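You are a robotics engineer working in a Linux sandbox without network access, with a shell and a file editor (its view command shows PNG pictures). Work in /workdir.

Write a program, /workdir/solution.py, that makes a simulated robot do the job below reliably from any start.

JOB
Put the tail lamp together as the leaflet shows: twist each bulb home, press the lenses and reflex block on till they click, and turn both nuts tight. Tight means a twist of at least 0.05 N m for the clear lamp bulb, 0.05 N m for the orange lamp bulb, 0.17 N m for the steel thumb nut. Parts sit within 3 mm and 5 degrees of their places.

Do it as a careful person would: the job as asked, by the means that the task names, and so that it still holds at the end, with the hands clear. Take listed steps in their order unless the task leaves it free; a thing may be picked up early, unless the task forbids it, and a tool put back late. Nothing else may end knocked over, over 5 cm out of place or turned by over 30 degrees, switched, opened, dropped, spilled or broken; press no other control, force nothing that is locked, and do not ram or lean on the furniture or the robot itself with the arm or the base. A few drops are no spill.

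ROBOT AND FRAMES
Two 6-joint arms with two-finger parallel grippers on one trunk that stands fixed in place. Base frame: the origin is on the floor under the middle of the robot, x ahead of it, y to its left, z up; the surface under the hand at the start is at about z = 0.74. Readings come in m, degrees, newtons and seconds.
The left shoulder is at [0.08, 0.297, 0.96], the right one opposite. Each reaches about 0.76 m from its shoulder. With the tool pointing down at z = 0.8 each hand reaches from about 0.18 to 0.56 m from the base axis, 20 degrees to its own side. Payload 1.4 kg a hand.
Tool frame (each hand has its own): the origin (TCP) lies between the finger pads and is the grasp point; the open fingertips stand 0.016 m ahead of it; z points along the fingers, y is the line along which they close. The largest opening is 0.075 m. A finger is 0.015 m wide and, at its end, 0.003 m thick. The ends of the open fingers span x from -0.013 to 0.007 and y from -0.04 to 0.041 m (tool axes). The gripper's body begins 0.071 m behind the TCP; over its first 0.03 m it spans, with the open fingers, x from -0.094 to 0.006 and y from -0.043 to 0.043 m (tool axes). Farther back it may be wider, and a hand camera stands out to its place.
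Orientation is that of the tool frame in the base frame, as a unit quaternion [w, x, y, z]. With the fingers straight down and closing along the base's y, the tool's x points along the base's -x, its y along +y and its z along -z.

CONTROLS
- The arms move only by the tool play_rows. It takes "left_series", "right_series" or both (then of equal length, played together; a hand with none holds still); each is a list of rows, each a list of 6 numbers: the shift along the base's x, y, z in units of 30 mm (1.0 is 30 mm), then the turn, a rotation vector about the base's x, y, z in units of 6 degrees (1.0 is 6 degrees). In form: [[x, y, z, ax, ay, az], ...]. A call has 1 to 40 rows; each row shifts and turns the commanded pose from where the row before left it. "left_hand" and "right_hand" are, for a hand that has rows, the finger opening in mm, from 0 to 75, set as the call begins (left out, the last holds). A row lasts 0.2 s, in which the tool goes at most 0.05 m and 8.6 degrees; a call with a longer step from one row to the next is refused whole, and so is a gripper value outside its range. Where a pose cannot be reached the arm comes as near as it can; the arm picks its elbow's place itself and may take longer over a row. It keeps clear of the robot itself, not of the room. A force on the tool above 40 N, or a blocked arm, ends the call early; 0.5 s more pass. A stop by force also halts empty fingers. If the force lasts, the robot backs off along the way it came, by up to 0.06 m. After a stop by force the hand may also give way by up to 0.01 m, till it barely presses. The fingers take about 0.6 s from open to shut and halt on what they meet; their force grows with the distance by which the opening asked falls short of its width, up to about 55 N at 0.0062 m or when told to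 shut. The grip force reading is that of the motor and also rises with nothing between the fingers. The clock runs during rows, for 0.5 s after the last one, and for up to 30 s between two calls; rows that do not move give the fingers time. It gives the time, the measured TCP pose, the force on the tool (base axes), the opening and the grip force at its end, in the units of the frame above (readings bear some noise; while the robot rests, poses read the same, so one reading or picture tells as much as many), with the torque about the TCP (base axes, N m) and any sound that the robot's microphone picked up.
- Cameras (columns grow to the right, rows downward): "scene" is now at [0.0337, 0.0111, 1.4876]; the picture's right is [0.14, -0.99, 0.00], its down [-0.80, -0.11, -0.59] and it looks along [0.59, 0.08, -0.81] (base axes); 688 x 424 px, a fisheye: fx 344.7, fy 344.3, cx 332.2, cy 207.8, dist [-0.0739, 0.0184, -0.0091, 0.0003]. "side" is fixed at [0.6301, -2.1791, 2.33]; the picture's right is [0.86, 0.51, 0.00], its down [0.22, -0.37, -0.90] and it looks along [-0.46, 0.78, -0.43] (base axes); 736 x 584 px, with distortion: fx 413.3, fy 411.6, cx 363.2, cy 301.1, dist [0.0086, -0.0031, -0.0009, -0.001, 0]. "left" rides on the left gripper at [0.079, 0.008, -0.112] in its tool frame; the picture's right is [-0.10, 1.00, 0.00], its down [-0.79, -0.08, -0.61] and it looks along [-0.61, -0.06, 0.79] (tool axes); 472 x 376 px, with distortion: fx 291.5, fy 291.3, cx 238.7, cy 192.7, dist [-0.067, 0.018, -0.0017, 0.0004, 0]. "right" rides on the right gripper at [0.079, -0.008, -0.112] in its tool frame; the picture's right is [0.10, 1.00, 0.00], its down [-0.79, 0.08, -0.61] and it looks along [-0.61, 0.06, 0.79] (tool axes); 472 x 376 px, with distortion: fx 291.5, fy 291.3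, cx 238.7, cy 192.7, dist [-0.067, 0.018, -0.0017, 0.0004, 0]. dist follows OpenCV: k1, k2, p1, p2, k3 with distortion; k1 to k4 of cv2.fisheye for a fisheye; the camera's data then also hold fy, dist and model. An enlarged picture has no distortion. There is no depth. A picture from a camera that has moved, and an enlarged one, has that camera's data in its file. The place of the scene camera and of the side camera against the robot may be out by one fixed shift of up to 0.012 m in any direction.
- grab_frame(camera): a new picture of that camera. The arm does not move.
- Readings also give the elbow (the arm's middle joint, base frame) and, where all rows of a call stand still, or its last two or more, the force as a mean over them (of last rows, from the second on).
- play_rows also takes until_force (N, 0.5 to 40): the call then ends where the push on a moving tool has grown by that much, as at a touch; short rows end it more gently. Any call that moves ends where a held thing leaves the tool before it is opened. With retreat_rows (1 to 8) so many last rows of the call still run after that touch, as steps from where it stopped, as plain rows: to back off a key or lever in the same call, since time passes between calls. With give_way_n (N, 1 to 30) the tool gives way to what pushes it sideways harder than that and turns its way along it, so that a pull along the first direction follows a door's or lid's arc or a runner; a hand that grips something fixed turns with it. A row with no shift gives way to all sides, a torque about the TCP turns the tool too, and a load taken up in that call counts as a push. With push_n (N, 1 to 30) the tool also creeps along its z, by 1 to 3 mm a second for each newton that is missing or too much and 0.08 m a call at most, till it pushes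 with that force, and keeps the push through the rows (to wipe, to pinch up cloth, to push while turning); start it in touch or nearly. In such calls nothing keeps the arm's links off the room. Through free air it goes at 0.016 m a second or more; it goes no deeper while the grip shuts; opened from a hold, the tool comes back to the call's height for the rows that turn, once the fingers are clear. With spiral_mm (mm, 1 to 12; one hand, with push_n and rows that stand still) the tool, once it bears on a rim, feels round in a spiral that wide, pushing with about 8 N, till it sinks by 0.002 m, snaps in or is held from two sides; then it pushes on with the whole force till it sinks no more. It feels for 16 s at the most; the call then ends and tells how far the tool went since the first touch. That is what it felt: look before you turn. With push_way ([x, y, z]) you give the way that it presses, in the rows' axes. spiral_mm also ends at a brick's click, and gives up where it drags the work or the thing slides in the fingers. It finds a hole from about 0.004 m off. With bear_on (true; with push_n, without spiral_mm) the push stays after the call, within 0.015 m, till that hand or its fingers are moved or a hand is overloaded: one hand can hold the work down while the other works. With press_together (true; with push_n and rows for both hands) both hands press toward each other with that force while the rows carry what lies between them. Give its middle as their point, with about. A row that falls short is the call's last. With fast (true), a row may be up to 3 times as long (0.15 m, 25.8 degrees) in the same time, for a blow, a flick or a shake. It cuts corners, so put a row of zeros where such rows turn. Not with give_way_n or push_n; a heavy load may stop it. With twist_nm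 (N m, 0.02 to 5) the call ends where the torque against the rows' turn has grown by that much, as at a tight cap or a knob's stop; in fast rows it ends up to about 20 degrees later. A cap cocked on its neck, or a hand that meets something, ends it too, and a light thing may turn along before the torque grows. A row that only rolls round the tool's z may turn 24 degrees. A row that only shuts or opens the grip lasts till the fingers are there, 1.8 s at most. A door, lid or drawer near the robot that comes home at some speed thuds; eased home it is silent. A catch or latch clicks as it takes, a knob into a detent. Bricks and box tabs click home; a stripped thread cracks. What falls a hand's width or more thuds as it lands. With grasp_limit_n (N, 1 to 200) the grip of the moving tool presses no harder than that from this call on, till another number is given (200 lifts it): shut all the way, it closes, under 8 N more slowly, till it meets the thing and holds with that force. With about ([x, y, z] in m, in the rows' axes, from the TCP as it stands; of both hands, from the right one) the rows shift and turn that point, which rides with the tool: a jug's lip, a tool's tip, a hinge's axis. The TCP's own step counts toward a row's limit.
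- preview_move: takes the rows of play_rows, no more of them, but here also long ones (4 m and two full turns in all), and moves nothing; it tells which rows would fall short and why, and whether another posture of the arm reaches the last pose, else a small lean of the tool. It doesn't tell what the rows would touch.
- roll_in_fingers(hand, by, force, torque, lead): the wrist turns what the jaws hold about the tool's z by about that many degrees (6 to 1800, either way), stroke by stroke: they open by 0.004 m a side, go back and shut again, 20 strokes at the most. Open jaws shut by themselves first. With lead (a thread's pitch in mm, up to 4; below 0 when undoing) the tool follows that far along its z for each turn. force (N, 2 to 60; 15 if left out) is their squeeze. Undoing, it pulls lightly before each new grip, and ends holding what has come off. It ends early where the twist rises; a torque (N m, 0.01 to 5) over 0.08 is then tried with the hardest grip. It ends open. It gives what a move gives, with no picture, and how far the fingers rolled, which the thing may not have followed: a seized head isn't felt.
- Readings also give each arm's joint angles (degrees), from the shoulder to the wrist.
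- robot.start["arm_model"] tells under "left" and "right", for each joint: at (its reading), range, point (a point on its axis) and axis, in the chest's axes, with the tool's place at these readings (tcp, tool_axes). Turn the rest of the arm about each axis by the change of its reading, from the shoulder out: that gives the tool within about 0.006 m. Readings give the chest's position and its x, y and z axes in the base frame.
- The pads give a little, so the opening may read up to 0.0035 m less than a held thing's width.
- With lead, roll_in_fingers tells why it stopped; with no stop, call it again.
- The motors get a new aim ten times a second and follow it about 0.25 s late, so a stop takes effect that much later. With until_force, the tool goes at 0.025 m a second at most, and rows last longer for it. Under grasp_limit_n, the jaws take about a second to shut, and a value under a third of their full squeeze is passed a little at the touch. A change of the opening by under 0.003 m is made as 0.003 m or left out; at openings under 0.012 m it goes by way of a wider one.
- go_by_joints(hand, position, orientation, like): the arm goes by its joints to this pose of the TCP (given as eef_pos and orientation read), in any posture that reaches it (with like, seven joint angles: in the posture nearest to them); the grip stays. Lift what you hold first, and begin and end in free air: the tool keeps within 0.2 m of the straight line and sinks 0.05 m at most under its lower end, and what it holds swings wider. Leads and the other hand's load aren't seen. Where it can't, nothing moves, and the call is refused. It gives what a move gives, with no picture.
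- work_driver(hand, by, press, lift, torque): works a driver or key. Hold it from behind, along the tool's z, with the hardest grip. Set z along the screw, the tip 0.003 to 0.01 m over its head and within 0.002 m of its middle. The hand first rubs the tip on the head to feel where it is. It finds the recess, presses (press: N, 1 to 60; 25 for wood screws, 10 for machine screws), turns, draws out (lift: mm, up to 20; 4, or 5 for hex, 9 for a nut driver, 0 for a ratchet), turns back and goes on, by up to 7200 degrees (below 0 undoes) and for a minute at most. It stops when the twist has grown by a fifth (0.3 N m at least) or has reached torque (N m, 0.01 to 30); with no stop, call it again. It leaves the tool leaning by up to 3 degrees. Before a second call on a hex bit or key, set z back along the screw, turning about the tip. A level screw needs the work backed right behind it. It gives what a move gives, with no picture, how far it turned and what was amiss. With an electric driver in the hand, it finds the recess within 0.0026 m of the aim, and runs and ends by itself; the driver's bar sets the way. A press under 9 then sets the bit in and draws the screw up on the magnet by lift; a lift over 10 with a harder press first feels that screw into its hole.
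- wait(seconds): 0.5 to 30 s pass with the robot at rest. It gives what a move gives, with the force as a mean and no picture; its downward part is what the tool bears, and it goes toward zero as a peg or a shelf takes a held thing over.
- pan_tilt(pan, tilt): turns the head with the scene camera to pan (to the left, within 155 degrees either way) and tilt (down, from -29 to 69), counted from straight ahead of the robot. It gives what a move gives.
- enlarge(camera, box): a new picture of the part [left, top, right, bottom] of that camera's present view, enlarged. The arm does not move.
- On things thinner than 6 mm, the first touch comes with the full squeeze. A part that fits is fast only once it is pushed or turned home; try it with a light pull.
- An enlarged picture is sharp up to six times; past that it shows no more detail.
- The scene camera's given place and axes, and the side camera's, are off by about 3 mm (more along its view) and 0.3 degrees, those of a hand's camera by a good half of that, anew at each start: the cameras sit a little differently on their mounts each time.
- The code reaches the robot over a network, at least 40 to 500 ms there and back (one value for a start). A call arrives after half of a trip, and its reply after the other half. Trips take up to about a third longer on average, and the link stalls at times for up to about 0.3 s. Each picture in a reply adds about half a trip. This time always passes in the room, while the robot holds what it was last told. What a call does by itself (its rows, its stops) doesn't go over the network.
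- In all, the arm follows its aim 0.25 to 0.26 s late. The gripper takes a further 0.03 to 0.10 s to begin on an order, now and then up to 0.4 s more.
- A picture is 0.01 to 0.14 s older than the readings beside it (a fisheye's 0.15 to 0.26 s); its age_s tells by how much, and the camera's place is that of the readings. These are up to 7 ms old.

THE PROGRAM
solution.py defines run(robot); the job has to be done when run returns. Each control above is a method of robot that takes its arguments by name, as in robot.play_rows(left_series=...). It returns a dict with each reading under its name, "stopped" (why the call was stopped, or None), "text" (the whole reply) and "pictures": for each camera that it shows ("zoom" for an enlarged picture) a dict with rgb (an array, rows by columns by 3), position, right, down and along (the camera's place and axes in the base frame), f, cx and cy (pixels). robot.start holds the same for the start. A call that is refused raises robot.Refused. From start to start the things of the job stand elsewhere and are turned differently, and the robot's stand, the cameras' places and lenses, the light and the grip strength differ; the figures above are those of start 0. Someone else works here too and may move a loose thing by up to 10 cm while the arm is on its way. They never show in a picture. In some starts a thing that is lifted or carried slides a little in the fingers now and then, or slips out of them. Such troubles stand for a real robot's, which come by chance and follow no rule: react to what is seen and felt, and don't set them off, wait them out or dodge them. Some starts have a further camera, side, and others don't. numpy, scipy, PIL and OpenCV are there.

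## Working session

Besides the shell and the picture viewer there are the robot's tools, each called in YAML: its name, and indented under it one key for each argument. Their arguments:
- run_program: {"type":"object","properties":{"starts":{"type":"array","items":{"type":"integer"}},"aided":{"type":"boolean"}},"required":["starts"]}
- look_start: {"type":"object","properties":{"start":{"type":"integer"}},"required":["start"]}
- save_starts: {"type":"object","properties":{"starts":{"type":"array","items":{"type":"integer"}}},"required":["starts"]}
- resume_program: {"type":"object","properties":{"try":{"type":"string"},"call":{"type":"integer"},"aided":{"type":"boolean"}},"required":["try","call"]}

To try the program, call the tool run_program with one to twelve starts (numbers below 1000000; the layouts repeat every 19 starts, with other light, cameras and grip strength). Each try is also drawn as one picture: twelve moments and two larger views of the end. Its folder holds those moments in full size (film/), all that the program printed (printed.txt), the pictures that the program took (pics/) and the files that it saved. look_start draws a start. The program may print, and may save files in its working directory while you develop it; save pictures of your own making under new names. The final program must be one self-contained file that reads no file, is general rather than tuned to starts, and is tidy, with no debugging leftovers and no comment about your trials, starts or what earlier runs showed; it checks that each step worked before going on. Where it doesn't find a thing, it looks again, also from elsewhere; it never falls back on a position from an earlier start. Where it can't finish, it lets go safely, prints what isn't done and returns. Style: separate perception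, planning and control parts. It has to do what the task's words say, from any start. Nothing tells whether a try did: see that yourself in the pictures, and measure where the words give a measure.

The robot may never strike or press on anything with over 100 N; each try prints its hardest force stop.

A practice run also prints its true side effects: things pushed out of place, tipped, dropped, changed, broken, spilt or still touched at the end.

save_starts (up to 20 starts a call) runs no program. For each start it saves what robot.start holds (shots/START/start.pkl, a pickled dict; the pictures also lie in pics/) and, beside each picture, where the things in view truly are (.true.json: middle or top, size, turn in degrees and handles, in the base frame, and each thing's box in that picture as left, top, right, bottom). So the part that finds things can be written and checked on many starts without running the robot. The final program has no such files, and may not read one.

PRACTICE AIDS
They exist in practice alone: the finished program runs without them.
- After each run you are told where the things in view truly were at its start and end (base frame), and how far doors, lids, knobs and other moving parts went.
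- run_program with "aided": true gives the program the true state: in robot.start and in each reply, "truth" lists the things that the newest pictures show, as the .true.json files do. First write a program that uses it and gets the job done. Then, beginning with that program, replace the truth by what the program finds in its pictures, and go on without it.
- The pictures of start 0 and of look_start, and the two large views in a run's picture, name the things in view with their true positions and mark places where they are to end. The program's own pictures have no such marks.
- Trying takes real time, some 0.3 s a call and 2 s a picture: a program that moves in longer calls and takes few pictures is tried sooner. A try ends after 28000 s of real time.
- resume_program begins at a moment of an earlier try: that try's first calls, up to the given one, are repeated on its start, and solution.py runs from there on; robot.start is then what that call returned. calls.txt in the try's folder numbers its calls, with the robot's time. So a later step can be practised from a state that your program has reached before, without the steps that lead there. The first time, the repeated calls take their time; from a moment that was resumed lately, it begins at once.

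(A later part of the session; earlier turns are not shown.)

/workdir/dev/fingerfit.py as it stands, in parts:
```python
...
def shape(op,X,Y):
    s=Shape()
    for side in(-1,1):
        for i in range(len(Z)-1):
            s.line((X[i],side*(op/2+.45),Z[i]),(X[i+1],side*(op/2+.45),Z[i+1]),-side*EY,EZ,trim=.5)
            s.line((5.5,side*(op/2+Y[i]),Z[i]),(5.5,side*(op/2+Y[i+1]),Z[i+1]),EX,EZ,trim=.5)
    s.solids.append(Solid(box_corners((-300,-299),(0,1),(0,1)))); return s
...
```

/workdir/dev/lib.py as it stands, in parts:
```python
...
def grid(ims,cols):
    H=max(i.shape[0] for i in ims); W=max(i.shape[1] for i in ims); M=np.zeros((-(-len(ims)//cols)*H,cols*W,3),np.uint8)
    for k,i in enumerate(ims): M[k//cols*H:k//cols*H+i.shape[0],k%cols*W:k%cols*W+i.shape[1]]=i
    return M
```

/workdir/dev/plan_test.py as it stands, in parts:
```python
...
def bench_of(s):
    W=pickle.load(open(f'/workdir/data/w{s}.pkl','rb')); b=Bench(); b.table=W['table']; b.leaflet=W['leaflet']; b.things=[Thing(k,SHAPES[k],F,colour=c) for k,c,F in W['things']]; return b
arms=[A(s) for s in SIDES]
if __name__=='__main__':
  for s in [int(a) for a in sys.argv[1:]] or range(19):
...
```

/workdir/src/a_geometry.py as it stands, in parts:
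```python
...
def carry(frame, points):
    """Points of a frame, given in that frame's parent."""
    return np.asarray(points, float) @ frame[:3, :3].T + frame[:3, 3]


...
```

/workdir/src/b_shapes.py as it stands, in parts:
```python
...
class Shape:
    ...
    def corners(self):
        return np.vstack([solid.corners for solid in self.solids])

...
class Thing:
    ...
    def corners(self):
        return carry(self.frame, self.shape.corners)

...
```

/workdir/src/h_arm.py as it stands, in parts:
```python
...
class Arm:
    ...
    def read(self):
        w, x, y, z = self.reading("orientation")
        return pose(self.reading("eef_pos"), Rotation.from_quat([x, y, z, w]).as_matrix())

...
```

```bash
cd /workdir && cat exp/base1.py exp/base2.py exp/e12.py exp/e13.py dev/survey_test.py dev/mont.py
```

```text
import os, time, pickle, json
np.set_printoptions(precision=1,suppress=True,linewidth=220)
LOG=open('log.txt','w')
def log(*a): print(*a,file=LOG,flush=True)
DOWN=np.diag([-1.,1,-1])
class Link:
    def __init__(self,robot): self.robot=robot; self.readings=dict(robot.start); self.n=0; self.extra=''
    def call(self,name,**kw):
        r=getattr(self.robot,name)(**kw); self.n+=1
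        self.readings.update({k:v for k,v in r.items() if k!='pictures'})
        ex={k:v for k,v in r.items() if k not in self.robot.start and 'joints allow' not in k and k not in('truth','taken') and 'mean force' not in k and 'times' not in k}
        if ex or r['stopped']: log('   !!',self.n,r['stopped'],ex)
        return r
def cam_frame(p):
    U,_,V=np.linalg.svd(np.stack([p['right'],p['down'],p['along']],1)); return pose(p['position'],U@V)
def rawproj(p,F,P):
    x,y,z=carry(inverse(F),P); rr=np.hypot(x,y); k=p['dist']
    if p['model']=='fisheye':
        th=np.arctan2(rr,z); t=th*(1+k[0]*th**2+k[1]*th**4+k[2]*th**6+k[3]*th**8)
    else:
        th=rr/z; t=th*(1+k[0]*th**2+k[1]*th**4)
    return p['cx']+p['f']*t*x/rr,p['cy']+p['fy']*t*y/rr
class X:
    def __init__(self,robot):
        self.link=Link(robot); self.arms={s:Arm(self.link,s) for s in SIDES}
        self.lens={c:{k:v for k,v in p.items()} for c,p in robot.start['pictures'].items()}
        self.mount={s:inverse(self.arms[s].read)@cam_frame(self.lens[s]) for s in SIDES}
        for a in self.arms.values(): self.park(a)
        self.link.call('pan_tilt',pan=0,tilt=55); g=self.link.call('grab_frame',camera='scene')
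        self.head=cam_frame(g['pictures']['scene']); tr=g['truth']; tr=tr['things'] if isinstance(tr,dict) else tr
        self.things=[]
        st=int(os.getcwd().split('start')[-1].split('_')[0])
        tr=[x for x in tr if x['name']!='leaflet']
        for c in EXTRA.get(st%19,[]):
            if not any(np.hypot(x['centre'][0]-c[0],x['centre'][1]-c[1])<.01 for x in tr): tr.append(dict(name='nut',centre=c,yaw=0))
        for x in tr:
            k=x['name'].split()[-1]; t=Thing(k,SHAPES[k],pose([*x['centre'][:2],.74],turn(EZ*x['yaw']*DEG))); t.name=x['name']; self.things.append(t)
        self.plate=pl=self.things[0]
        sv=[self.scene(pl.position+[0,y,0],190) for y in (-.3,0,.3)]
        f=align(sv,[t for t in self.things if t.kind!='bulb'],[],pl.position,spread(.008,.4*DEG))
        self.head=inverse(f.motion)@self.head
        for v in sv: v.frame=self.head
        self.rack=Thing('rack',SHAPES['rack'],pl.frame@pose([0,-.105,0])); self.things.append(self.rack)
        for t in self.things:
            oth=[o for o in self.things if o is not t and o.kind not in('bulb','rack')]; c=[t.frame]
            if t.kind=='bulb': c=[pose(t.position+[0,0,.0107],turn(EZ*a*DEG)@turn(EY*80*DEG))@pose([0,0,-.024]) for a in range(0,360,30)]
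            if t.kind=='rack': c=[t.frame@pose([a,b,0]) for a in np.arange(-.08,.09,.02) for b in (-.012,.012)]
            v=[min(sv,key=lambda v:np.abs(v.project(t.position)[0]-344).max())]
            fs=[(align(v,[t.at(F)],oth,t.position,spread([.002,.002,1e-5] if t.kind!='rack' else [.01,.01,1e-5],[1e-5,1e-5,10*DEG if t.kind=='bulb' else 2*DEG])),F) for F in c]
            f,F=max(fs,key=lambda a:a[0].support()); t.frame=f.motion@F
    def kind(self,k): return [t for t in self.things if t.kind==k]
    def park(self,a): self.jmove(a,pose([.25,.52*a.kinematics.mirror,.95],turn(EZ*a.kinematics.mirror*45*DEG)@DOWN))
    def pic(self,cam,F,P,w):
        p=self.lens[cam]; H,W=p['rgb'].shape[:2]
        if P is None: box=[0,0,W,H]
        else:
            u,v=rawproj(p,F,P); h=w if cam=='scene' else w*376/472
            u=np.clip(u,w/2,W-w/2); v=np.clip(v,h/2,H-h/2); box=[int(u-w/2),int(v-h/2),int(u+w/2),int(v+h/2)]
        g=self.link.call('enlarge',camera=cam,box=box); self.truth=g.get('truth') or []
        return View(g['pictures']['zoom'],F)
    def tr(self,P,k=None):
        t=self.truth['things'] if isinstance(self.truth,dict) else self.truth
        t=[x for x in t if k is None or x['name'].endswith(k)]
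        if not t: return None
        x=min(t,key=lambda x:np.linalg.norm(np.array(x['centre'])-P)); return x['name'][-9:],x['centre'],x['yaw'],x['tilt'],{a:b for a,b in x.items() if a not in('name','centre','yaw','tilt','size','box')}
    def scene(self,P,w=110): return self.pic('scene',self.head,P,w)
    def hand(self,a,P=None,w=200): return self.pic(a.side,a.tool@self.mount[a.side],P,w)
    def screens(self,a):
        h=a.hand(); h[2]=Thing('hand',PALM0,h[2].frame,.002)
        return h+([a.held.at(a.tool@a.grip)] if a.held else [])
    def locate(self,a,only=None):
        v=self.hand(a); T=a.tool; prior=a.calibration.doubt(a.read)*4+spread(.002,.2*DEG)
        f=align([v],only or [t for t in self.things if t is not a.held],self.screens(a)+([t for t in self.things if t not in only and t is not a.held] if only else []),T[:3,3],prior)
        a.calibration.learn(a.read,inverse(f.motion)@T,np.linalg.inv(np.linalg.inv(f.information/30+np.eye(6))+spread(.0003,.25*DEG)))
        v.frame=a.tool@self.mount[a.side]
        log('  locate',self.link.n,f.step[:3]*1e3,f.step[3:]/DEG,'sup %.2f sur %.1f'%(f.support(),f.surprise)); return v
    def inhand(self,a,w=220):
        c=carry(a.tool@a.grip,(a.held.shape.solids[-1].low+a.held.shape.solids[-1].high)/2)
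        v=self.hand(a,c,w); t=a.held.at(a.tool@a.grip)
        f=align([v],[t],self.screens(a)[:3],a.tool[:3,3],spread(.002,[2*DEG,4*DEG,2*DEG],a.tool[:3,:3]))
        a.grip=inverse(a.tool)@f.motion@t.frame; a.held.frame=a.tool@a.grip
        log('  inhand',self.link.n,f.step[:3]*1e3,f.step[3:]/DEG,'sup %.2f'%f.support(),self.tr(c,a.held.kind))
    def jmove(self,a,G,**kw):
        q0=a.solve(a.calibration.true_pose(a.command))[0]; q1,room=a.solve(G); assert room>0,(q1/DEG,room/DEG)
        n=int(np.abs(q1-q0).max()/DEG/6)+1
        a.follow([a.forward(q0+(q1-q0)*t) for t in np.linspace(0,1,n+1)[1:]],**kw)
    def tool(self,a,P,psi,th,g=(0,0,0),absolute=False):
        P=np.array(P); az=0 if absolute else np.arctan2(P[1]-a.kinematics.root[1],P[0]-.06)
        return pose(P,turn(EZ*(az+psi*DEG))@turn(-EY*th*DEG)@DOWN)@pose(-np.array(g)*MM)
    def settle(self,a,G,tol=.0006,tz=.001,n=8,pt=None):
        for i in range(n):
            d,w=difference(G,a.tool)
            e=d if pt is None else carry(G,pt)-carry(a.tool,pt)
            if np.hypot(*e[:2])<tol and abs(e[2])<tz and np.linalg.norm(w)<1*DEG: break
            a.nudge(d*.7,w*.7)
        self.show(a,'settle%d'%i,G)
    def show(self,a,tag,G):
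        d,w=difference(a.tool,G); K=a.kinematics; q=K.solve(a.read)[0]
        log(tag,self.link.n,self.link.readings['clock'],'d',d*1e3,w/DEG,'cmd',difference(a.command,a.read)[0]*1e3,'F',a.reading('ft_force'),a.reading('wrist_torque'),'op %.1f'%(a.opening*1e3),a.reading('gripper_force'))
        DATA.append((K.solve(a.command)[0]-q,K.jacobian(q).T@np.r_[a.reading('ft_force'),a.reading('wrist_torque')]))
    def pick(self,a,t,G,op,force):
        self.jmove(a,shifted(a.tool,EZ*max(0,.87-a.tool[2,3]))); self.jmove(a,shifted(G,EZ*(.87-G[2,3])),opening=op); self.locate(a)
        a.follow([shifted(G,EZ*.035)]); self.locate(a); self.settle(a,shifted(G,EZ*.035),.0015,.004)
        a.nudge(-EZ*.033,stride=.01); self.settle(a,G,.001)
        a.play([],opening=0,pause=5,grasp_limit_n=force); self.show(a,'grip',G)
        a.held=t; a.grip=inverse(a.tool)@t.frame
        a.follow([shifted(G,EZ*.04)],stride=.015); self.show(a,'lift',G); self.inhand(a,300 if t.kind=='lens' else 200)
        self.jmove(a,shifted(a.tool,EZ*(.88-a.tool[2,3])))
    def release(self,a,op,up=.06):
        a.held.frame=a.tool@a.grip; a.held=None
        a.play([],opening=op,pause=2); a.follow([shifted(a.tool,EZ*up)],stride=.015)
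    def save(self):
        l=self.link.robot; self.link.robot=None; pickle.dump(dict(things=[(t.kind,t.frame) for t in self.things],head=self.head,mount=self.mount,lens=self.lens,arms={s:(a.command,a.calibration.state,a.calibration.covariance,a.calibration.seen_at,a.grip,self.things.index(a.held) if a.held else None) for s,a in self.arms.items()}),open('state%d.pkl'%self.link.n,'wb')); self.link.robot=l; log('SAVED',self.link.n)
    @staticmethod
    def load(robot,f):
        S=pickle.load(open(f,'rb')); x=X.__new__(X); x.link=Link(robot); x.link.call('wait',seconds=.5); x.link.robot.start.update(x.link.readings); x.arms={s:Arm(x.link,s) for s in SIDES}
        x.things=[Thing(k,SHAPES[k],F) for k,F in S['things']]; x.plate=x.things[0]; x.rack=x.things[-1]; x.head=S['head']; x.mount=S['mount']; x.lens=S['lens']
        for s,a in x.arms.items():
            a.command,a.calibration.state,a.calibration.covariance,a.calibration.seen_at,a.grip,h=S['arms'][s]; a.held=None if h is None else x.things[h]
        return x
DATA=[]
EXTRA={18:[(0.539,0.277),(0.628,0.191)]}
PALM0=bare_shape(box_corners((-98, 7), (-46, 46), (-95, -60)))
def goalf(a,seat,h=0):
    t=a.held; F=a.tool@a.grip
    if t.kind in('lens','block'): S=seat
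    else:
        z=F[:3,2]; S=pose(seat[:3,3],turn(unit(np.cross(z,EZ))*angle_between(z,EZ))@F[:3,:3])
    return shifted(S,EZ*h)@inverse(a.grip)
def txt(x): log('     TEXT',[l for l in x.link.readings['text'].split('\n') if l.split(':')[0] not in x.link.robot.start])
def wiggle(a,tip,mode,amp,n=24):
    K=a.kinematics; C=a.command; q=K.solve(C)[0]; out=[]
    J=K.jacobian(q); lever=C[:3,:3]@tip; Jt=J[:3]+np.cross(J[3:].T,lever).T
    for i in range(1,n+1):
        r=amp*np.sin(np.pi*i/n)**.7 if i<n else 0; d=r*np.array([np.cos(i*1.35),np.sin(i*1.35),0])
        if mode=='cart': out.append(shifted(C,d))
        else:
            dq=np.zeros(6); dq[3:5]=np.linalg.solve(Jt[:2,3:5],d[:2]); out.append(K.forward(q+dq))
    return out
def trials(x,a,seat,entry,cases,w=200):
    rng=np.random.default_rng(0); B=turn(-EZ*a.solve(a.tool)[0][0])
    def err(): return B@((a.tool@a.grip)[:3,3]-(x.plate.frame@seat)[:3,3])*1e3
    def loc():
        a.calibration.covariance[16:19,16:19]+=np.eye(3)*1e-6; x.locate(a,[x.plate])
    for mode,amp,D in cases:
        S=x.plate.frame@seat
        a.follow([goalf(a,S,entry+.02)],stride=.015); a.follow([goalf(a,S,entry+.001)],stride=.01,pause=1); loc(); x.inhand(a,w); g0=a.grip; e0=err()
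        d=goalf(a,S)[:3,3]-a.tool[:3,3]
        a.nudge(d+EZ*(entry-D+.003),stride=.006,pause=1); loc(); e1=err(); r=[]
        for k in range(2):
            if err()[2]<entry*1e3-4: break
            if k: a.nudge((goalf(a,S)[:3,3]-a.tool[:3,3])*[1,1,0])
            a.play(wiggle(a,a.grip[:3,3],mode,amp),pause=1); loc(); r.append(err())
        x.inhand(a,w)
        log('TRIAL',mode,amp,D,'hover',e0,'down',e1,'wig',*r,'Fz',a.reading('ft_force')[2],'slip',difference(a.grip,g0)[1]/DEG,x.tr(S[:3,3],a.held.kind)[3:])
def strokes(x,a,local,kind,n,psis,th,g,op,force,press,parts=1,**kw):
    def c(): return carry(x.plate.frame,local)
    def rep(): x.hand(a,c()); log(x.link.readings['clock'],x.tr(c(),kind),x.tr(c(),'plate')[1:3])
    def T(psi,dz=0): return x.tool(a,c()+EZ*dz,psi,th,g)
    def loc(): a.calibration.covariance[16:19,16:19]+=np.eye(3)*1e-6; x.locate(a,[x.plate])
    for i in range(n):
        a.play([],opening=op,pause=1)
        now=wrap(heading(a.tool)-heading(T(0)))/DEG
        a.follow([T(p) for p in np.linspace(now,psis[0],int(abs(now-psis[0])/8)+2)],pause=1); loc(); a.follow([T(psis[0])],opening=0,grasp_limit_n=force,pause=3); x.show(a,'gripped',T(psis[0]))
        ps=np.linspace(*psis,int(abs(psis[0]-psis[1])/8)+2)
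        for part in np.array_split(ps,parts):
            a.follow([T(p,-press) for p in part],pause=3,**kw); x.show(a,'turned %d'%part[-1],T(part[-1])); rep()
SLACK=np.array([.25,.45,.05,.05,.15,.12])*DEG
def creep(a,d,w=(0,0,0),**kw):
    """true relative move with play compensation"""
    K=a.kinematics; c=K.solve(a.command)[0]
    if not hasattr(a,'y') or a.ycmd is not a.command: a.y=np.clip(K.solve(a.read)[0],c-SLACK,c+SLACK)
    dq=K.solve(turned(shifted(K.forward(a.y),d),w))[0]-a.y
    a.y=a.y+dq; c=a.y+SLACK*np.clip(dq/(.05*DEG),-1,1)
    a.play([K.forward(c)],pause=1,**kw); a.ycmd=a.command
def peck(x,a,ref,local,entry,w=200,n=6,depth=.008):
    B=turn(-EZ*a.solve(a.tool)[0][0]); S=lambda: ref.frame@local
    def err(): return (a.tool@a.grip)[:3,3]-S()[:3,3]
    def loc(): a.calibration.covariance[16:19,16:19]+=np.eye(3)*1e-6; x.locate(a,[x.plate,x.rack] if ref is x.rack else [ref])
    loc(); a.follow([goalf(a,S(),entry+.012)],stride=.015,pause=1); loc(); x.inhand(a,w)
    for k in range(n):
        for h in (.006,.003,.002,.0015):
            e=err()
            if h<.003 and np.hypot(*e[:2])<.0006: break
            creep(a,-e+EZ*min(entry+h,e[2])); loc(); log('hover',B@err()*1e3)
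        creep(a,-err()+EZ*(entry-depth),stride=.004); loc(); x.inhand(a,w); log('peck',B@err()*1e3,a.reading('ft_force'))
        if err()[2]<entry-.004: return True
        creep(a,EZ*(depth+.008)); loc()
def curve(x,a,c,kind,steps):
    h0=heading(a.read)
    for s in steps:
        if s=='open': a.play([],opening=a.opening+.008,pause=3)
        elif isinstance(s,tuple): a.play([],opening=0,pause=5,grasp_limit_n=s[0])
        else:
            n=int(abs(s)/8)+1; p=carry(a.read@inverse(a.tool),c); a.play([turned(a.command,-EZ*s*DEG*(k+1)/n,p) for k in range(n)],pause=4)
        x.hand(a,c); t=x.tr(c,kind); r=x.link.readings
        log(s,'read %.1f lag %.1f'%(wrap(h0-heading(a.read))/DEG,difference(a.read,a.command)[1][2]/DEG),'Tz',a.reading('wrist_torque')[2],'op %.1f'%(a.opening*1e3),a.reading('gripper_force'),t[1:4],x.tr(c,'plate')[1:3])
    log([k for k in r if k not in x.link.robot.start])
KP=np.array([80,80,80,10,10,10.])
def run(robot):
    x=X(robot); a=x.arms['right']; K=a.kinematics
    c=carry(x.plate.frame,[BLOCK_BAY*MM,0,BOSS_TOP*MM])
    for th in (30,42):
        G=x.tool(a,c,0,th,(3,0,16)); x.jmove(a,shifted(G,EZ*.12),opening=.012); x.locate(a); a.follow([shifted(G,EZ*.03)]); x.locate(a); a.follow([shifted(G,-EZ*.005)],stride=.01,pause=2)
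        B=turn(-EZ*K.solve(a.read)[0][0]); log('q',K.solve(a.read)[0]/DEG)
        def rep(tag):
            q=K.solve(a.read)[0]; F=np.r_[a.reading('ft_force'),a.reading('wrist_torque')]
            f=align([x.hand(a)],[x.plate],x.screens(a)+x.things[1:],a.tool[:3,3],spread(.005,1*DEG)); T=inverse(f.motion)@a.tool
            log(tag,'F',B@F[:3],'dq',(K.solve(a.command)[0]-q)/DEG,'tau',-K.jacobian(q).T@F,'read',B@difference(a.tool,G)[0]*1e3,'true',B@difference(T,G)[0]*1e3,B@difference(T,G)[1]/DEG)
        rep('touch')
        for F in (6,12,18,24,28,32,20,8,0):
            q=K.solve(a.read)[0]; c0=K.solve(a.command)[0]; c1=q+K.jacobian(q)[:3].T@[0,0,-F]/KP
            a.play([K.forward(c0+(c1-c0)*t) for t in (.25,.5,.75,1)],pause=3); rep('F%d'%F)
        a.follow([shifted(G,EZ*.02)]); a.follow([G],stride=.01)
        for i in range(2): a.play([],pause=15,push_n=28,push_way=[0,0,-1]); a.command=a.read; rep('push_n'); log(x.link.readings['right_mean force'])
        a.follow([shifted(G,EZ*.1)],stride=.02); rep('up')
def run(robot):
    link=Link(robot); arms={s:Arm(link,s) for s in SIDES}; R=[]
    def rec(tag,name,**kw):
        g=link.call(name,**kw); R.append(dict(tag=tag,kw=kw,pic=list(g['pictures'].values())[0],truth=g.get('truth'),read={k:v for k,v in link.readings.items() if k not in('pictures','truth','text','arm_model')}))
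    def jm(a,G,**kw):
        q0=a.kinematics.solve(a.command)[0]; q1,room=a.kinematics.solve(G); assert room>0
        n=int(np.abs(q1-q0).max()/DEG/7)+1
        a.play([a.kinematics.forward(q0+(q1-q0)*t) for t in np.linspace(0,1,n+1)[1:]],**kw)
    def at(a,az,r,z,th=0): 
        az*=a.kinematics.mirror*DEG
        return pose(a.kinematics.root*[1,1,0]+[r*np.cos(az),r*np.sin(az),z],turn(EZ*az)@turn(-EY*th*DEG)@DOWN)
    for a in arms.values(): jm(a,at(a,88,.26,.98))
    link.call('pan_tilt',pan=0,tilt=60); link.call('wait',seconds=.5)
    rec('raw','grab_frame',camera='scene')
    for top in (80,190):
        for left in (70,180,290,400): rec('tile','enlarge',camera='scene',box=[left,top,left+190,top+190])
    for a in arms.values():
        for az,op in ((5,.075),(-30,.03)):
            jm(a,at(a,az,.42,.93,20),opening=op,pause=2); rec(a.side,'enlarge',camera=a.side,box=[0,0,472,376])
        jm(a,at(a,88,.26,.98))
    pickle.dump(dict(start=robot.start,R=R),open('rec.pkl','wb'))
exec(open('/workdir/dev/lib.py').read())
ims=[]
for s in [int(a) for a in sys.argv[1:]] or SETS:
    D=load(s); T=[r for r in D['R'] if r['tag']=='tile']; F=cam_frame(D['R'][0]['pic']); tr=pickle.load(open(f'data/t{s}.pkl','rb')); t0=time.time()
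    c=Chart([View(r['pic'],F) for r in T],(.12,-.85),(1.0,.7)); table=c.table_outline(); leaf=c.leaflet_outline(table); f=Finder(c,table,leaf,[]); out=[]; E=[]
    for k,col in INVENTORY:
        r=f.find(k,col)
        if r is None or r[1]<.5: out.append('MISS-%s(%.2f)'%(k,r[1] if r else 0)); continue
        t,sc=r; f.known.append(t)
        cand=[x for x in tr if x['name'].endswith(k) and (k not in('lens','bulb') or x['name'].startswith(col))]
        e=min((t.middle[:2]-x['centre'][:2] for x in cand),key=np.linalg.norm) if cand else np.zeros(2)
        out.append('%s%d%s'%(k[:2],sc*100,'?' if np.linalg.norm(e)>.03 else ''))
        if cand and np.linalg.norm(e)<.03: E.append(e)
    dt=time.time()-t0
    extra=[(k,f.find(k,col)) for k,col in sorted(set(INVENTORY)) if k not in('plate','rim','rack')]
    print(s,'%.1fs'%dt,*out,np.mean(E,0)*1e3,np.std(E,0)*1e3,'false',[(k,round(float(r[1]),2),(r[0].middle[:2]*1e3).round().tolist()) for k,r in extra if r and r[1]>.4])
    pickle.dump(dict(things=[(t.kind,t.colour,shifted(t.frame,np.r_[-np.mean(E,0),0])) for t in f.known],table=table-np.mean(E,0),leaflet=leaf-np.mean(E,0)),open(f'data/w{s%19}.pkl','wb'))
    im=overlay(c,f.known); cv2.polylines(im,[c.project(np.c_[o,np.full(len(o),.74)])[0].astype(np.int32) for o in (table,leaf)],True,(255,0,0),2); ims.append(im)
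cv2.imwrite('view/a.png',ims[-1] if len(ims)<4 else grid([cv2.resize(i[:780],None,fx=.3,fy=.3,interpolation=cv2.INTER_AREA) for i in ims],4))
import sys, cv2, numpy as np
# usage: mont.py out cols scale files...
out=sys.argv[1]; cols=int(sys.argv[2]); sc=float(sys.argv[3]); fs=sys.argv[4:]
ims=[]
for f in fs:
    im=cv2.imread(f)
    im=cv2.resize(im,None,fx=sc,fy=sc,interpolation=cv2.INTER_AREA if sc<1 else cv2.INTER_CUBIC)
    cv2.putText(im,f.split('/')[-1][:-4],(4,14),0,0.45,(0,255,255),1)
    ims.append(im)
H=max(i.shape[0] for i in ims); W=max(i.shape[1] for i in ims)
rows=(len(ims)+cols-1)//cols
M=np.zeros((rows*H,cols*W,3),np.uint8)
for k,i in enumerate(ims):
    M[k//cols*H:k//cols*H+i.shape[0],k%cols*W:k%cols*W+i.shape[1]]=i
cv2.imwrite(out,M)
```

View /workdir/start0/pics/000_scene.png

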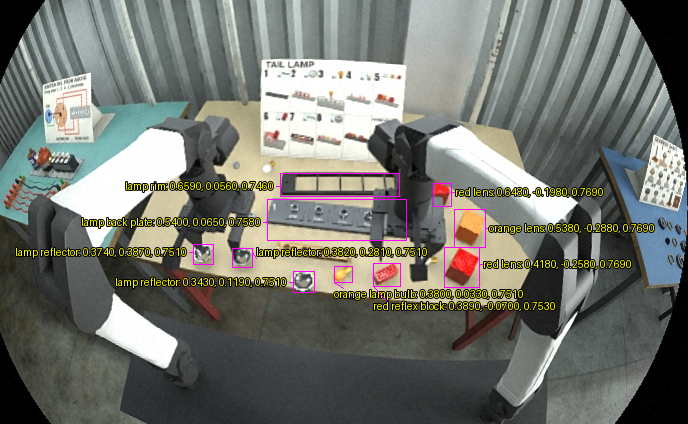

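```bash
cd /workdir && ls view | head -80; cat exp/e14.py; ls start0/pics; cat start0/pics/000_left.json; cat start0/pics/000_scene.json
```

```text
a.png
b.png
m0.png
m12.png
m16.png
m4.png
m8.png
def run(robot):
    link=Link(robot); arms={s:Arm(link,s) for s in SIDES}; R=[]
    def rec(tag,name,**kw):
        g=link.call(name,**kw); R.append(dict(tag=tag,kw=kw,pic=list(g['pictures'].values())[0],read={k:v for k,v in link.readings.items() if k not in('pictures','truth','text','arm_model')}))
    def jm(a,q1,**kw):
        q0=a.kinematics.solve(a.command)[0]; q1=np.array(q1)*DEG
        n=int(np.abs(q1-q0).max()/DEG/7)+1
        a.play([a.kinematics.forward(q0+(q1-q0)*t) for t in np.linspace(0,1,n+1)[1:]],**kw)
    L,Rr=arms['left'],arms['right']; jm(Rr,[-88,5,100,70,0,0])
    link.call('pan_tilt',pan=10,tilt=50)
    for roll,op in ((0,.075),(90,.075),(90,0.),(0,0.)):
        jm(L,[-30,0,90,25,-50,roll],opening=op,pause=5); rec('raw','grab_frame',camera='scene'); p=R[-1]['pic']
        u,v=rawproj(p,cam_frame(p),carry(L.read,[-.01,0,-.07])); rec('z','enlarge',camera='scene',box=[int(u-100),int(v-100),int(u+100),int(v+100)])
    pickle.dump(dict(start=robot.start,R=R),open('rec.pkl','wb'))
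000_left.json
000_left.png
000_right.json
000_right.png
000_scene.json
000_scene.png
000_side.json
000_side.png
{"position": [0.2159, 0.2701, 1.0706], "right": [0.0971, 0.9952, 0.0112], "down": [0.7977, -0.0846, 0.5971], "along": [0.5952, -0.049, -0.8021], "f": 291.5, "cx": 238.7, "cy": 192.7, "fy": 291.3, "dist": [-0.067, 0.018, -0.0017, 0.0004, 0], "model": "radial", "age_s": 0.042}{"position": [0.0337, 0.0111, 1.4876], "right": [0.1384, -0.9904, 0.0], "down": [-0.7981, -0.1115, -0.5921], "along": [0.5864, 0.0819, -0.8059], "f": 344.7, "cx": 332.2, "cy": 207.8, "fy": 344.3, "dist": [-0.0739, 0.0184, -0.0091, 0.0003], "model": "fisheye", "age_s": 0.207}
```

```bash
cd /workdir && cat > dev/draw.py <<'E'
exec(open('/workdir/dev/plan_test.py').read().split("if __name__")[0])
COL=dict(grey=(110,110,110),red=(30,30,220),orange=(0,140,255),clear=(255,220,180),wood=(40,90,140))
def draw(b,k=.42,extra=()):
    im=np.full((int(900*k),int(1300*k),3),255,np.uint8)
    P=lambda p:(np.array([.62,.92])-np.asarray(p)[...,1::-1])*1000*k
    cv2.fillPoly(im,[P(b.table).astype(np.int32)],(200,225,235)); cv2.fillPoly(im,[P(b.leaflet).astype(np.int32)],(250,250,250))
    for y in (.3,-.3):
        for r in (.48,.63): cv2.circle(im,P([.06,y]).astype(int).tolist(),int(r*1000*k),(0,180,0),1)
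    for t in sorted([*b.things,*extra],key=lambda t:t.corners[:,2].max()):
        for s in t.shape.solids:
            h=cv2.convexHull(P(carry(t.frame,s.corners)).astype(np.int32)); cv2.fillConvexPoly(im,h,COL[t.colour]); cv2.polylines(im,[h],True,(0,0,0),1)
    return im
if __name__=='__main__':
    ims=[]
    for s in [int(a) for a in sys.argv[1:]]:
        im=draw(bench_of(s)); cv2.putText(im,str(s),(5,25),0,.9,(0,0,0),2); ims.append(im)
    cv2.imwrite('view/a.png',grid(ims,3))
E
python dev/draw.py 0 3 6 8 9 10 13 16 17
```

```text
(no output)
```

View /workdir/view/a.png

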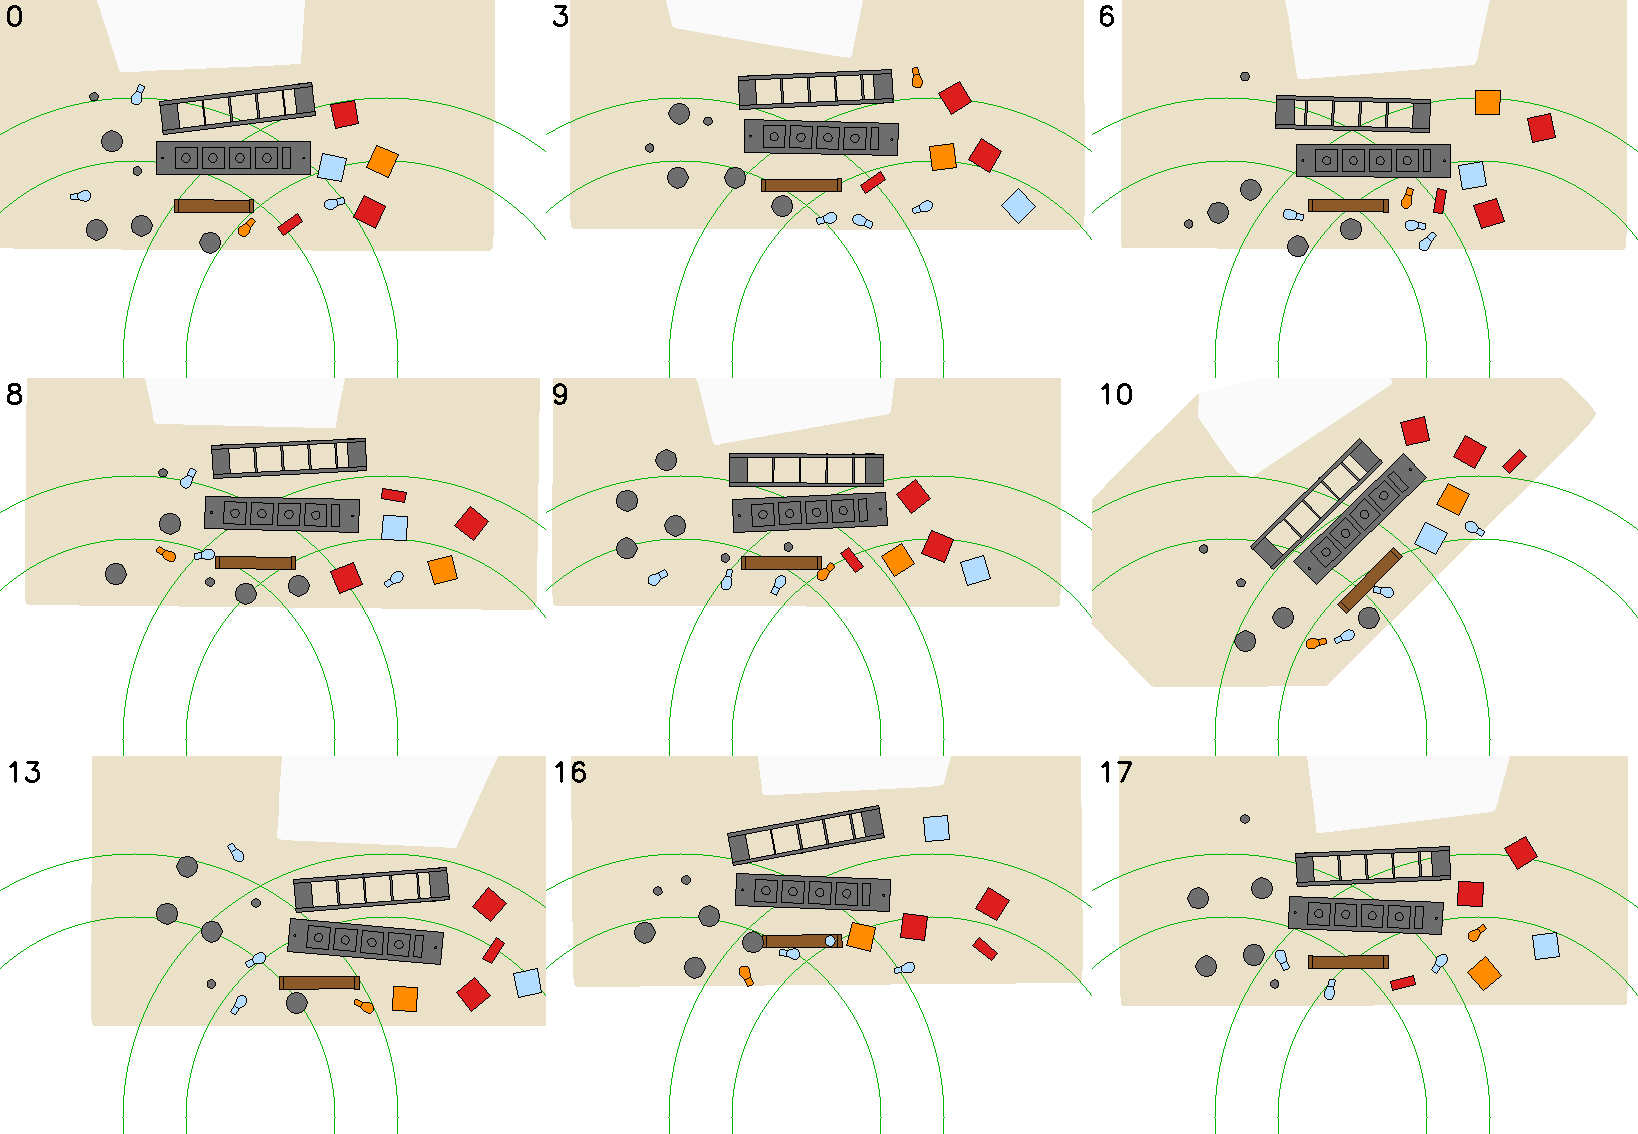

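```bash
cd /workdir && df -h . | tail -1; du -sh runs; ls runs | tail -3; ls runs/$(ls runs | tail -1) runs/$(ls runs | tail -1)/pics | head -20; cat exp/e9.py exp/e10.py exp/e11.py; grep -h "torque grew" -r runs/*/log.txt | head -3; grep -h "twist_nm" exp/*.py | cut -c1-260; grep -h "heard" runs/*/log.txt | cut -c1-200 | sort | uniq | head -8
```

```text
/dev/vda        252G  2.5G   79G   4% /
743M	runs
022_start36
022_start56
023_start27
runs/023_start27:
calls.txt
film
film.png
log.txt
pics
printed.txt
rec.pkl
solution.py

runs/023_start27/pics:
000_left.json
000_left.png
000_right.json
000_right.png
000_scene.json
000_scene.png
006_scene.json
006_scene.png
007_zoom.json
def run(robot):
    x=X(robot); L=x.arms['left']; R=x.arms['right']; P=x.plate.frame
    t=x.kind('reflector')[1]
    x.pick(L,t,x.tool(L,t.position+[0,0,.020],0,15,(-2,0,4)),.068,45)
    seat=pose([BAYS[0]*MM,0,BOSS_TOP*MM])
    x.jmove(L,x.tool(L,(P@seat)[:3,3]+[0,0,.09],0,15,(-2,0,6))); x.locate(L)
    m='cart' if 'start18' in os.getcwd() else 'wrist'
    trials(x,L,seat,.0153,[(m,amp,D) for D in (.008,.014) for amp in ((.003,.0045) if m=='cart' else (.002,.0035)) for _ in range(4)])
    x.release(L,.06)
def run(robot):
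    x=X.load(robot,'/workdir/runs/018_start37/state52.pkl'); L=x.arms['left']; L.held=None
    c=carry(x.plate.frame,[BAYS[0]*MM,0,.054]); x.locate(L,[x.plate]); x.settle(L,x.tool(L,c,45,0,(0,0,2)))
    curve(x,L,c,'bulb',[(35,),50,4,4,3,3,2,2,2,2,2,2,'open',(35,),-2,-2,-2,-2,-2,10,3,3,3,3,'open',(200,),3,3,3,'open'])
def run(robot):
    x=X(robot); L=x.arms['left']; P=x.plate.frame
    best=[]
    for t in x.kind('bulb'):
        c=carry(t.frame,[0,0,GLASS_MIDDLE*MM]); z=-t.frame[:3,2]; az=np.arctan2(z[1],z[0])/DEG
        for a,th in ((az,40),(az+180,-32)):
            G=x.tool(L,c,a,th,(0,0,7),True); room=min(L.solve(G)[1],L.solve(shifted(G,EZ*.13))[1]); grip=inverse(G)@t.frame
            for b in (0,1):
              for yaw in range(0,360,10):
                S=P@pose([BAYS[b]*MM,0,.017],turn(EZ*yaw*DEG))@inverse(grip)
                best.append((min(room,L.solve(S)[1],L.solve(shifted(S,EZ*.07))[1]),len(best),t,G,S,b,th))
    best.sort(reverse=True); room,_,t,G,S,b,th=best[0]; log('choice',room/DEG,t.position*1e3,b,th,L.solve(G)[0]/DEG,L.solve(S)[0]/DEG)
    x.pick(L,t,G,.045,20)
    x.jmove(L,shifted(S,EZ*.07)); x.locate(L)
    peck(x,L,x.plate,pose([BAYS[b]*MM,0,SOCKET_TOP*MM]),0)
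    x.save()
    for i in range(4): creep(L,-EZ*.006); x.show(L,'down',S); x.inhand(L)
    creep(L,EZ*.01); c=carry(L.tool@L.grip,[0,0,GLASS_MIDDLE*MM]); x.release(L,.04,.05); x.hand(L,c); log(x.tr(c,'bulb'))
    x.jmove(L,shifted(L.tool,EZ*.04)); x.jmove(L,x.tool(L,c+EZ*.06,45,0)); x.locate(L); L.follow([x.tool(L,c+EZ*.025,45,0)]); x.locate(L,[x.plate]); L.follow([x.tool(L,c+EZ*.004,45,0)]); x.save()
    strokes(x,L,carry(inverse(x.plate.frame),c),'bulb',1,(45,-75),0,(0,0,4),.04,15,.006,8,twist_nm=.1)
   !! 67 stopped in row 3 (left hand): the torque grew by the amount asked; the commanded pose is now the measured one {'stopped in row 3 (left hand)': 'the torque grew by the amount asked; the commanded pose is now the measured one'}
   !! 69 stopped in row 4 (left hand): the torque grew by the amount asked; the commanded pose is now the measured one {'stopped in row 4 (left hand)': 'the torque grew by the amount asked; the commanded pose is now the measured one'}
   !! 71 stopped in row 2 (left hand): the torque grew by the amount asked; the commanded pose is now the measured one {'stopped in row 2 (left hand)': 'the torque grew by the amount asked; the commanded pose is now the measured one'}
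    strokes(x,L,carry(inverse(x.plate.frame),c),'bulb',1,(45,-75),0,(0,0,4),.04,15,.006,8,twist_nm=.1)
     TEXT ['left_mean force: [-0.38, -0.59, -0.02]', 'right_mean force: [-1.99, -2.15, 10.13]', "right joints allow a turn about the tool's z of: [200.0, -40.0]", 'the right tool went since the first 
   !! 34 stopped in row 5 (right hand): it sank and bears again, or is held from two sides; the commanded pose is now the measured one {'the right tool went since the first touch': [-0.002, -0.0024, -
   !! 85 stopped in row 3 (left hand): the held thing left the tool; the commanded pose is now the measured one {'heard': 'thud', 'stopped in row 3 (left hand)': 'the held thing left the tool; the com
```

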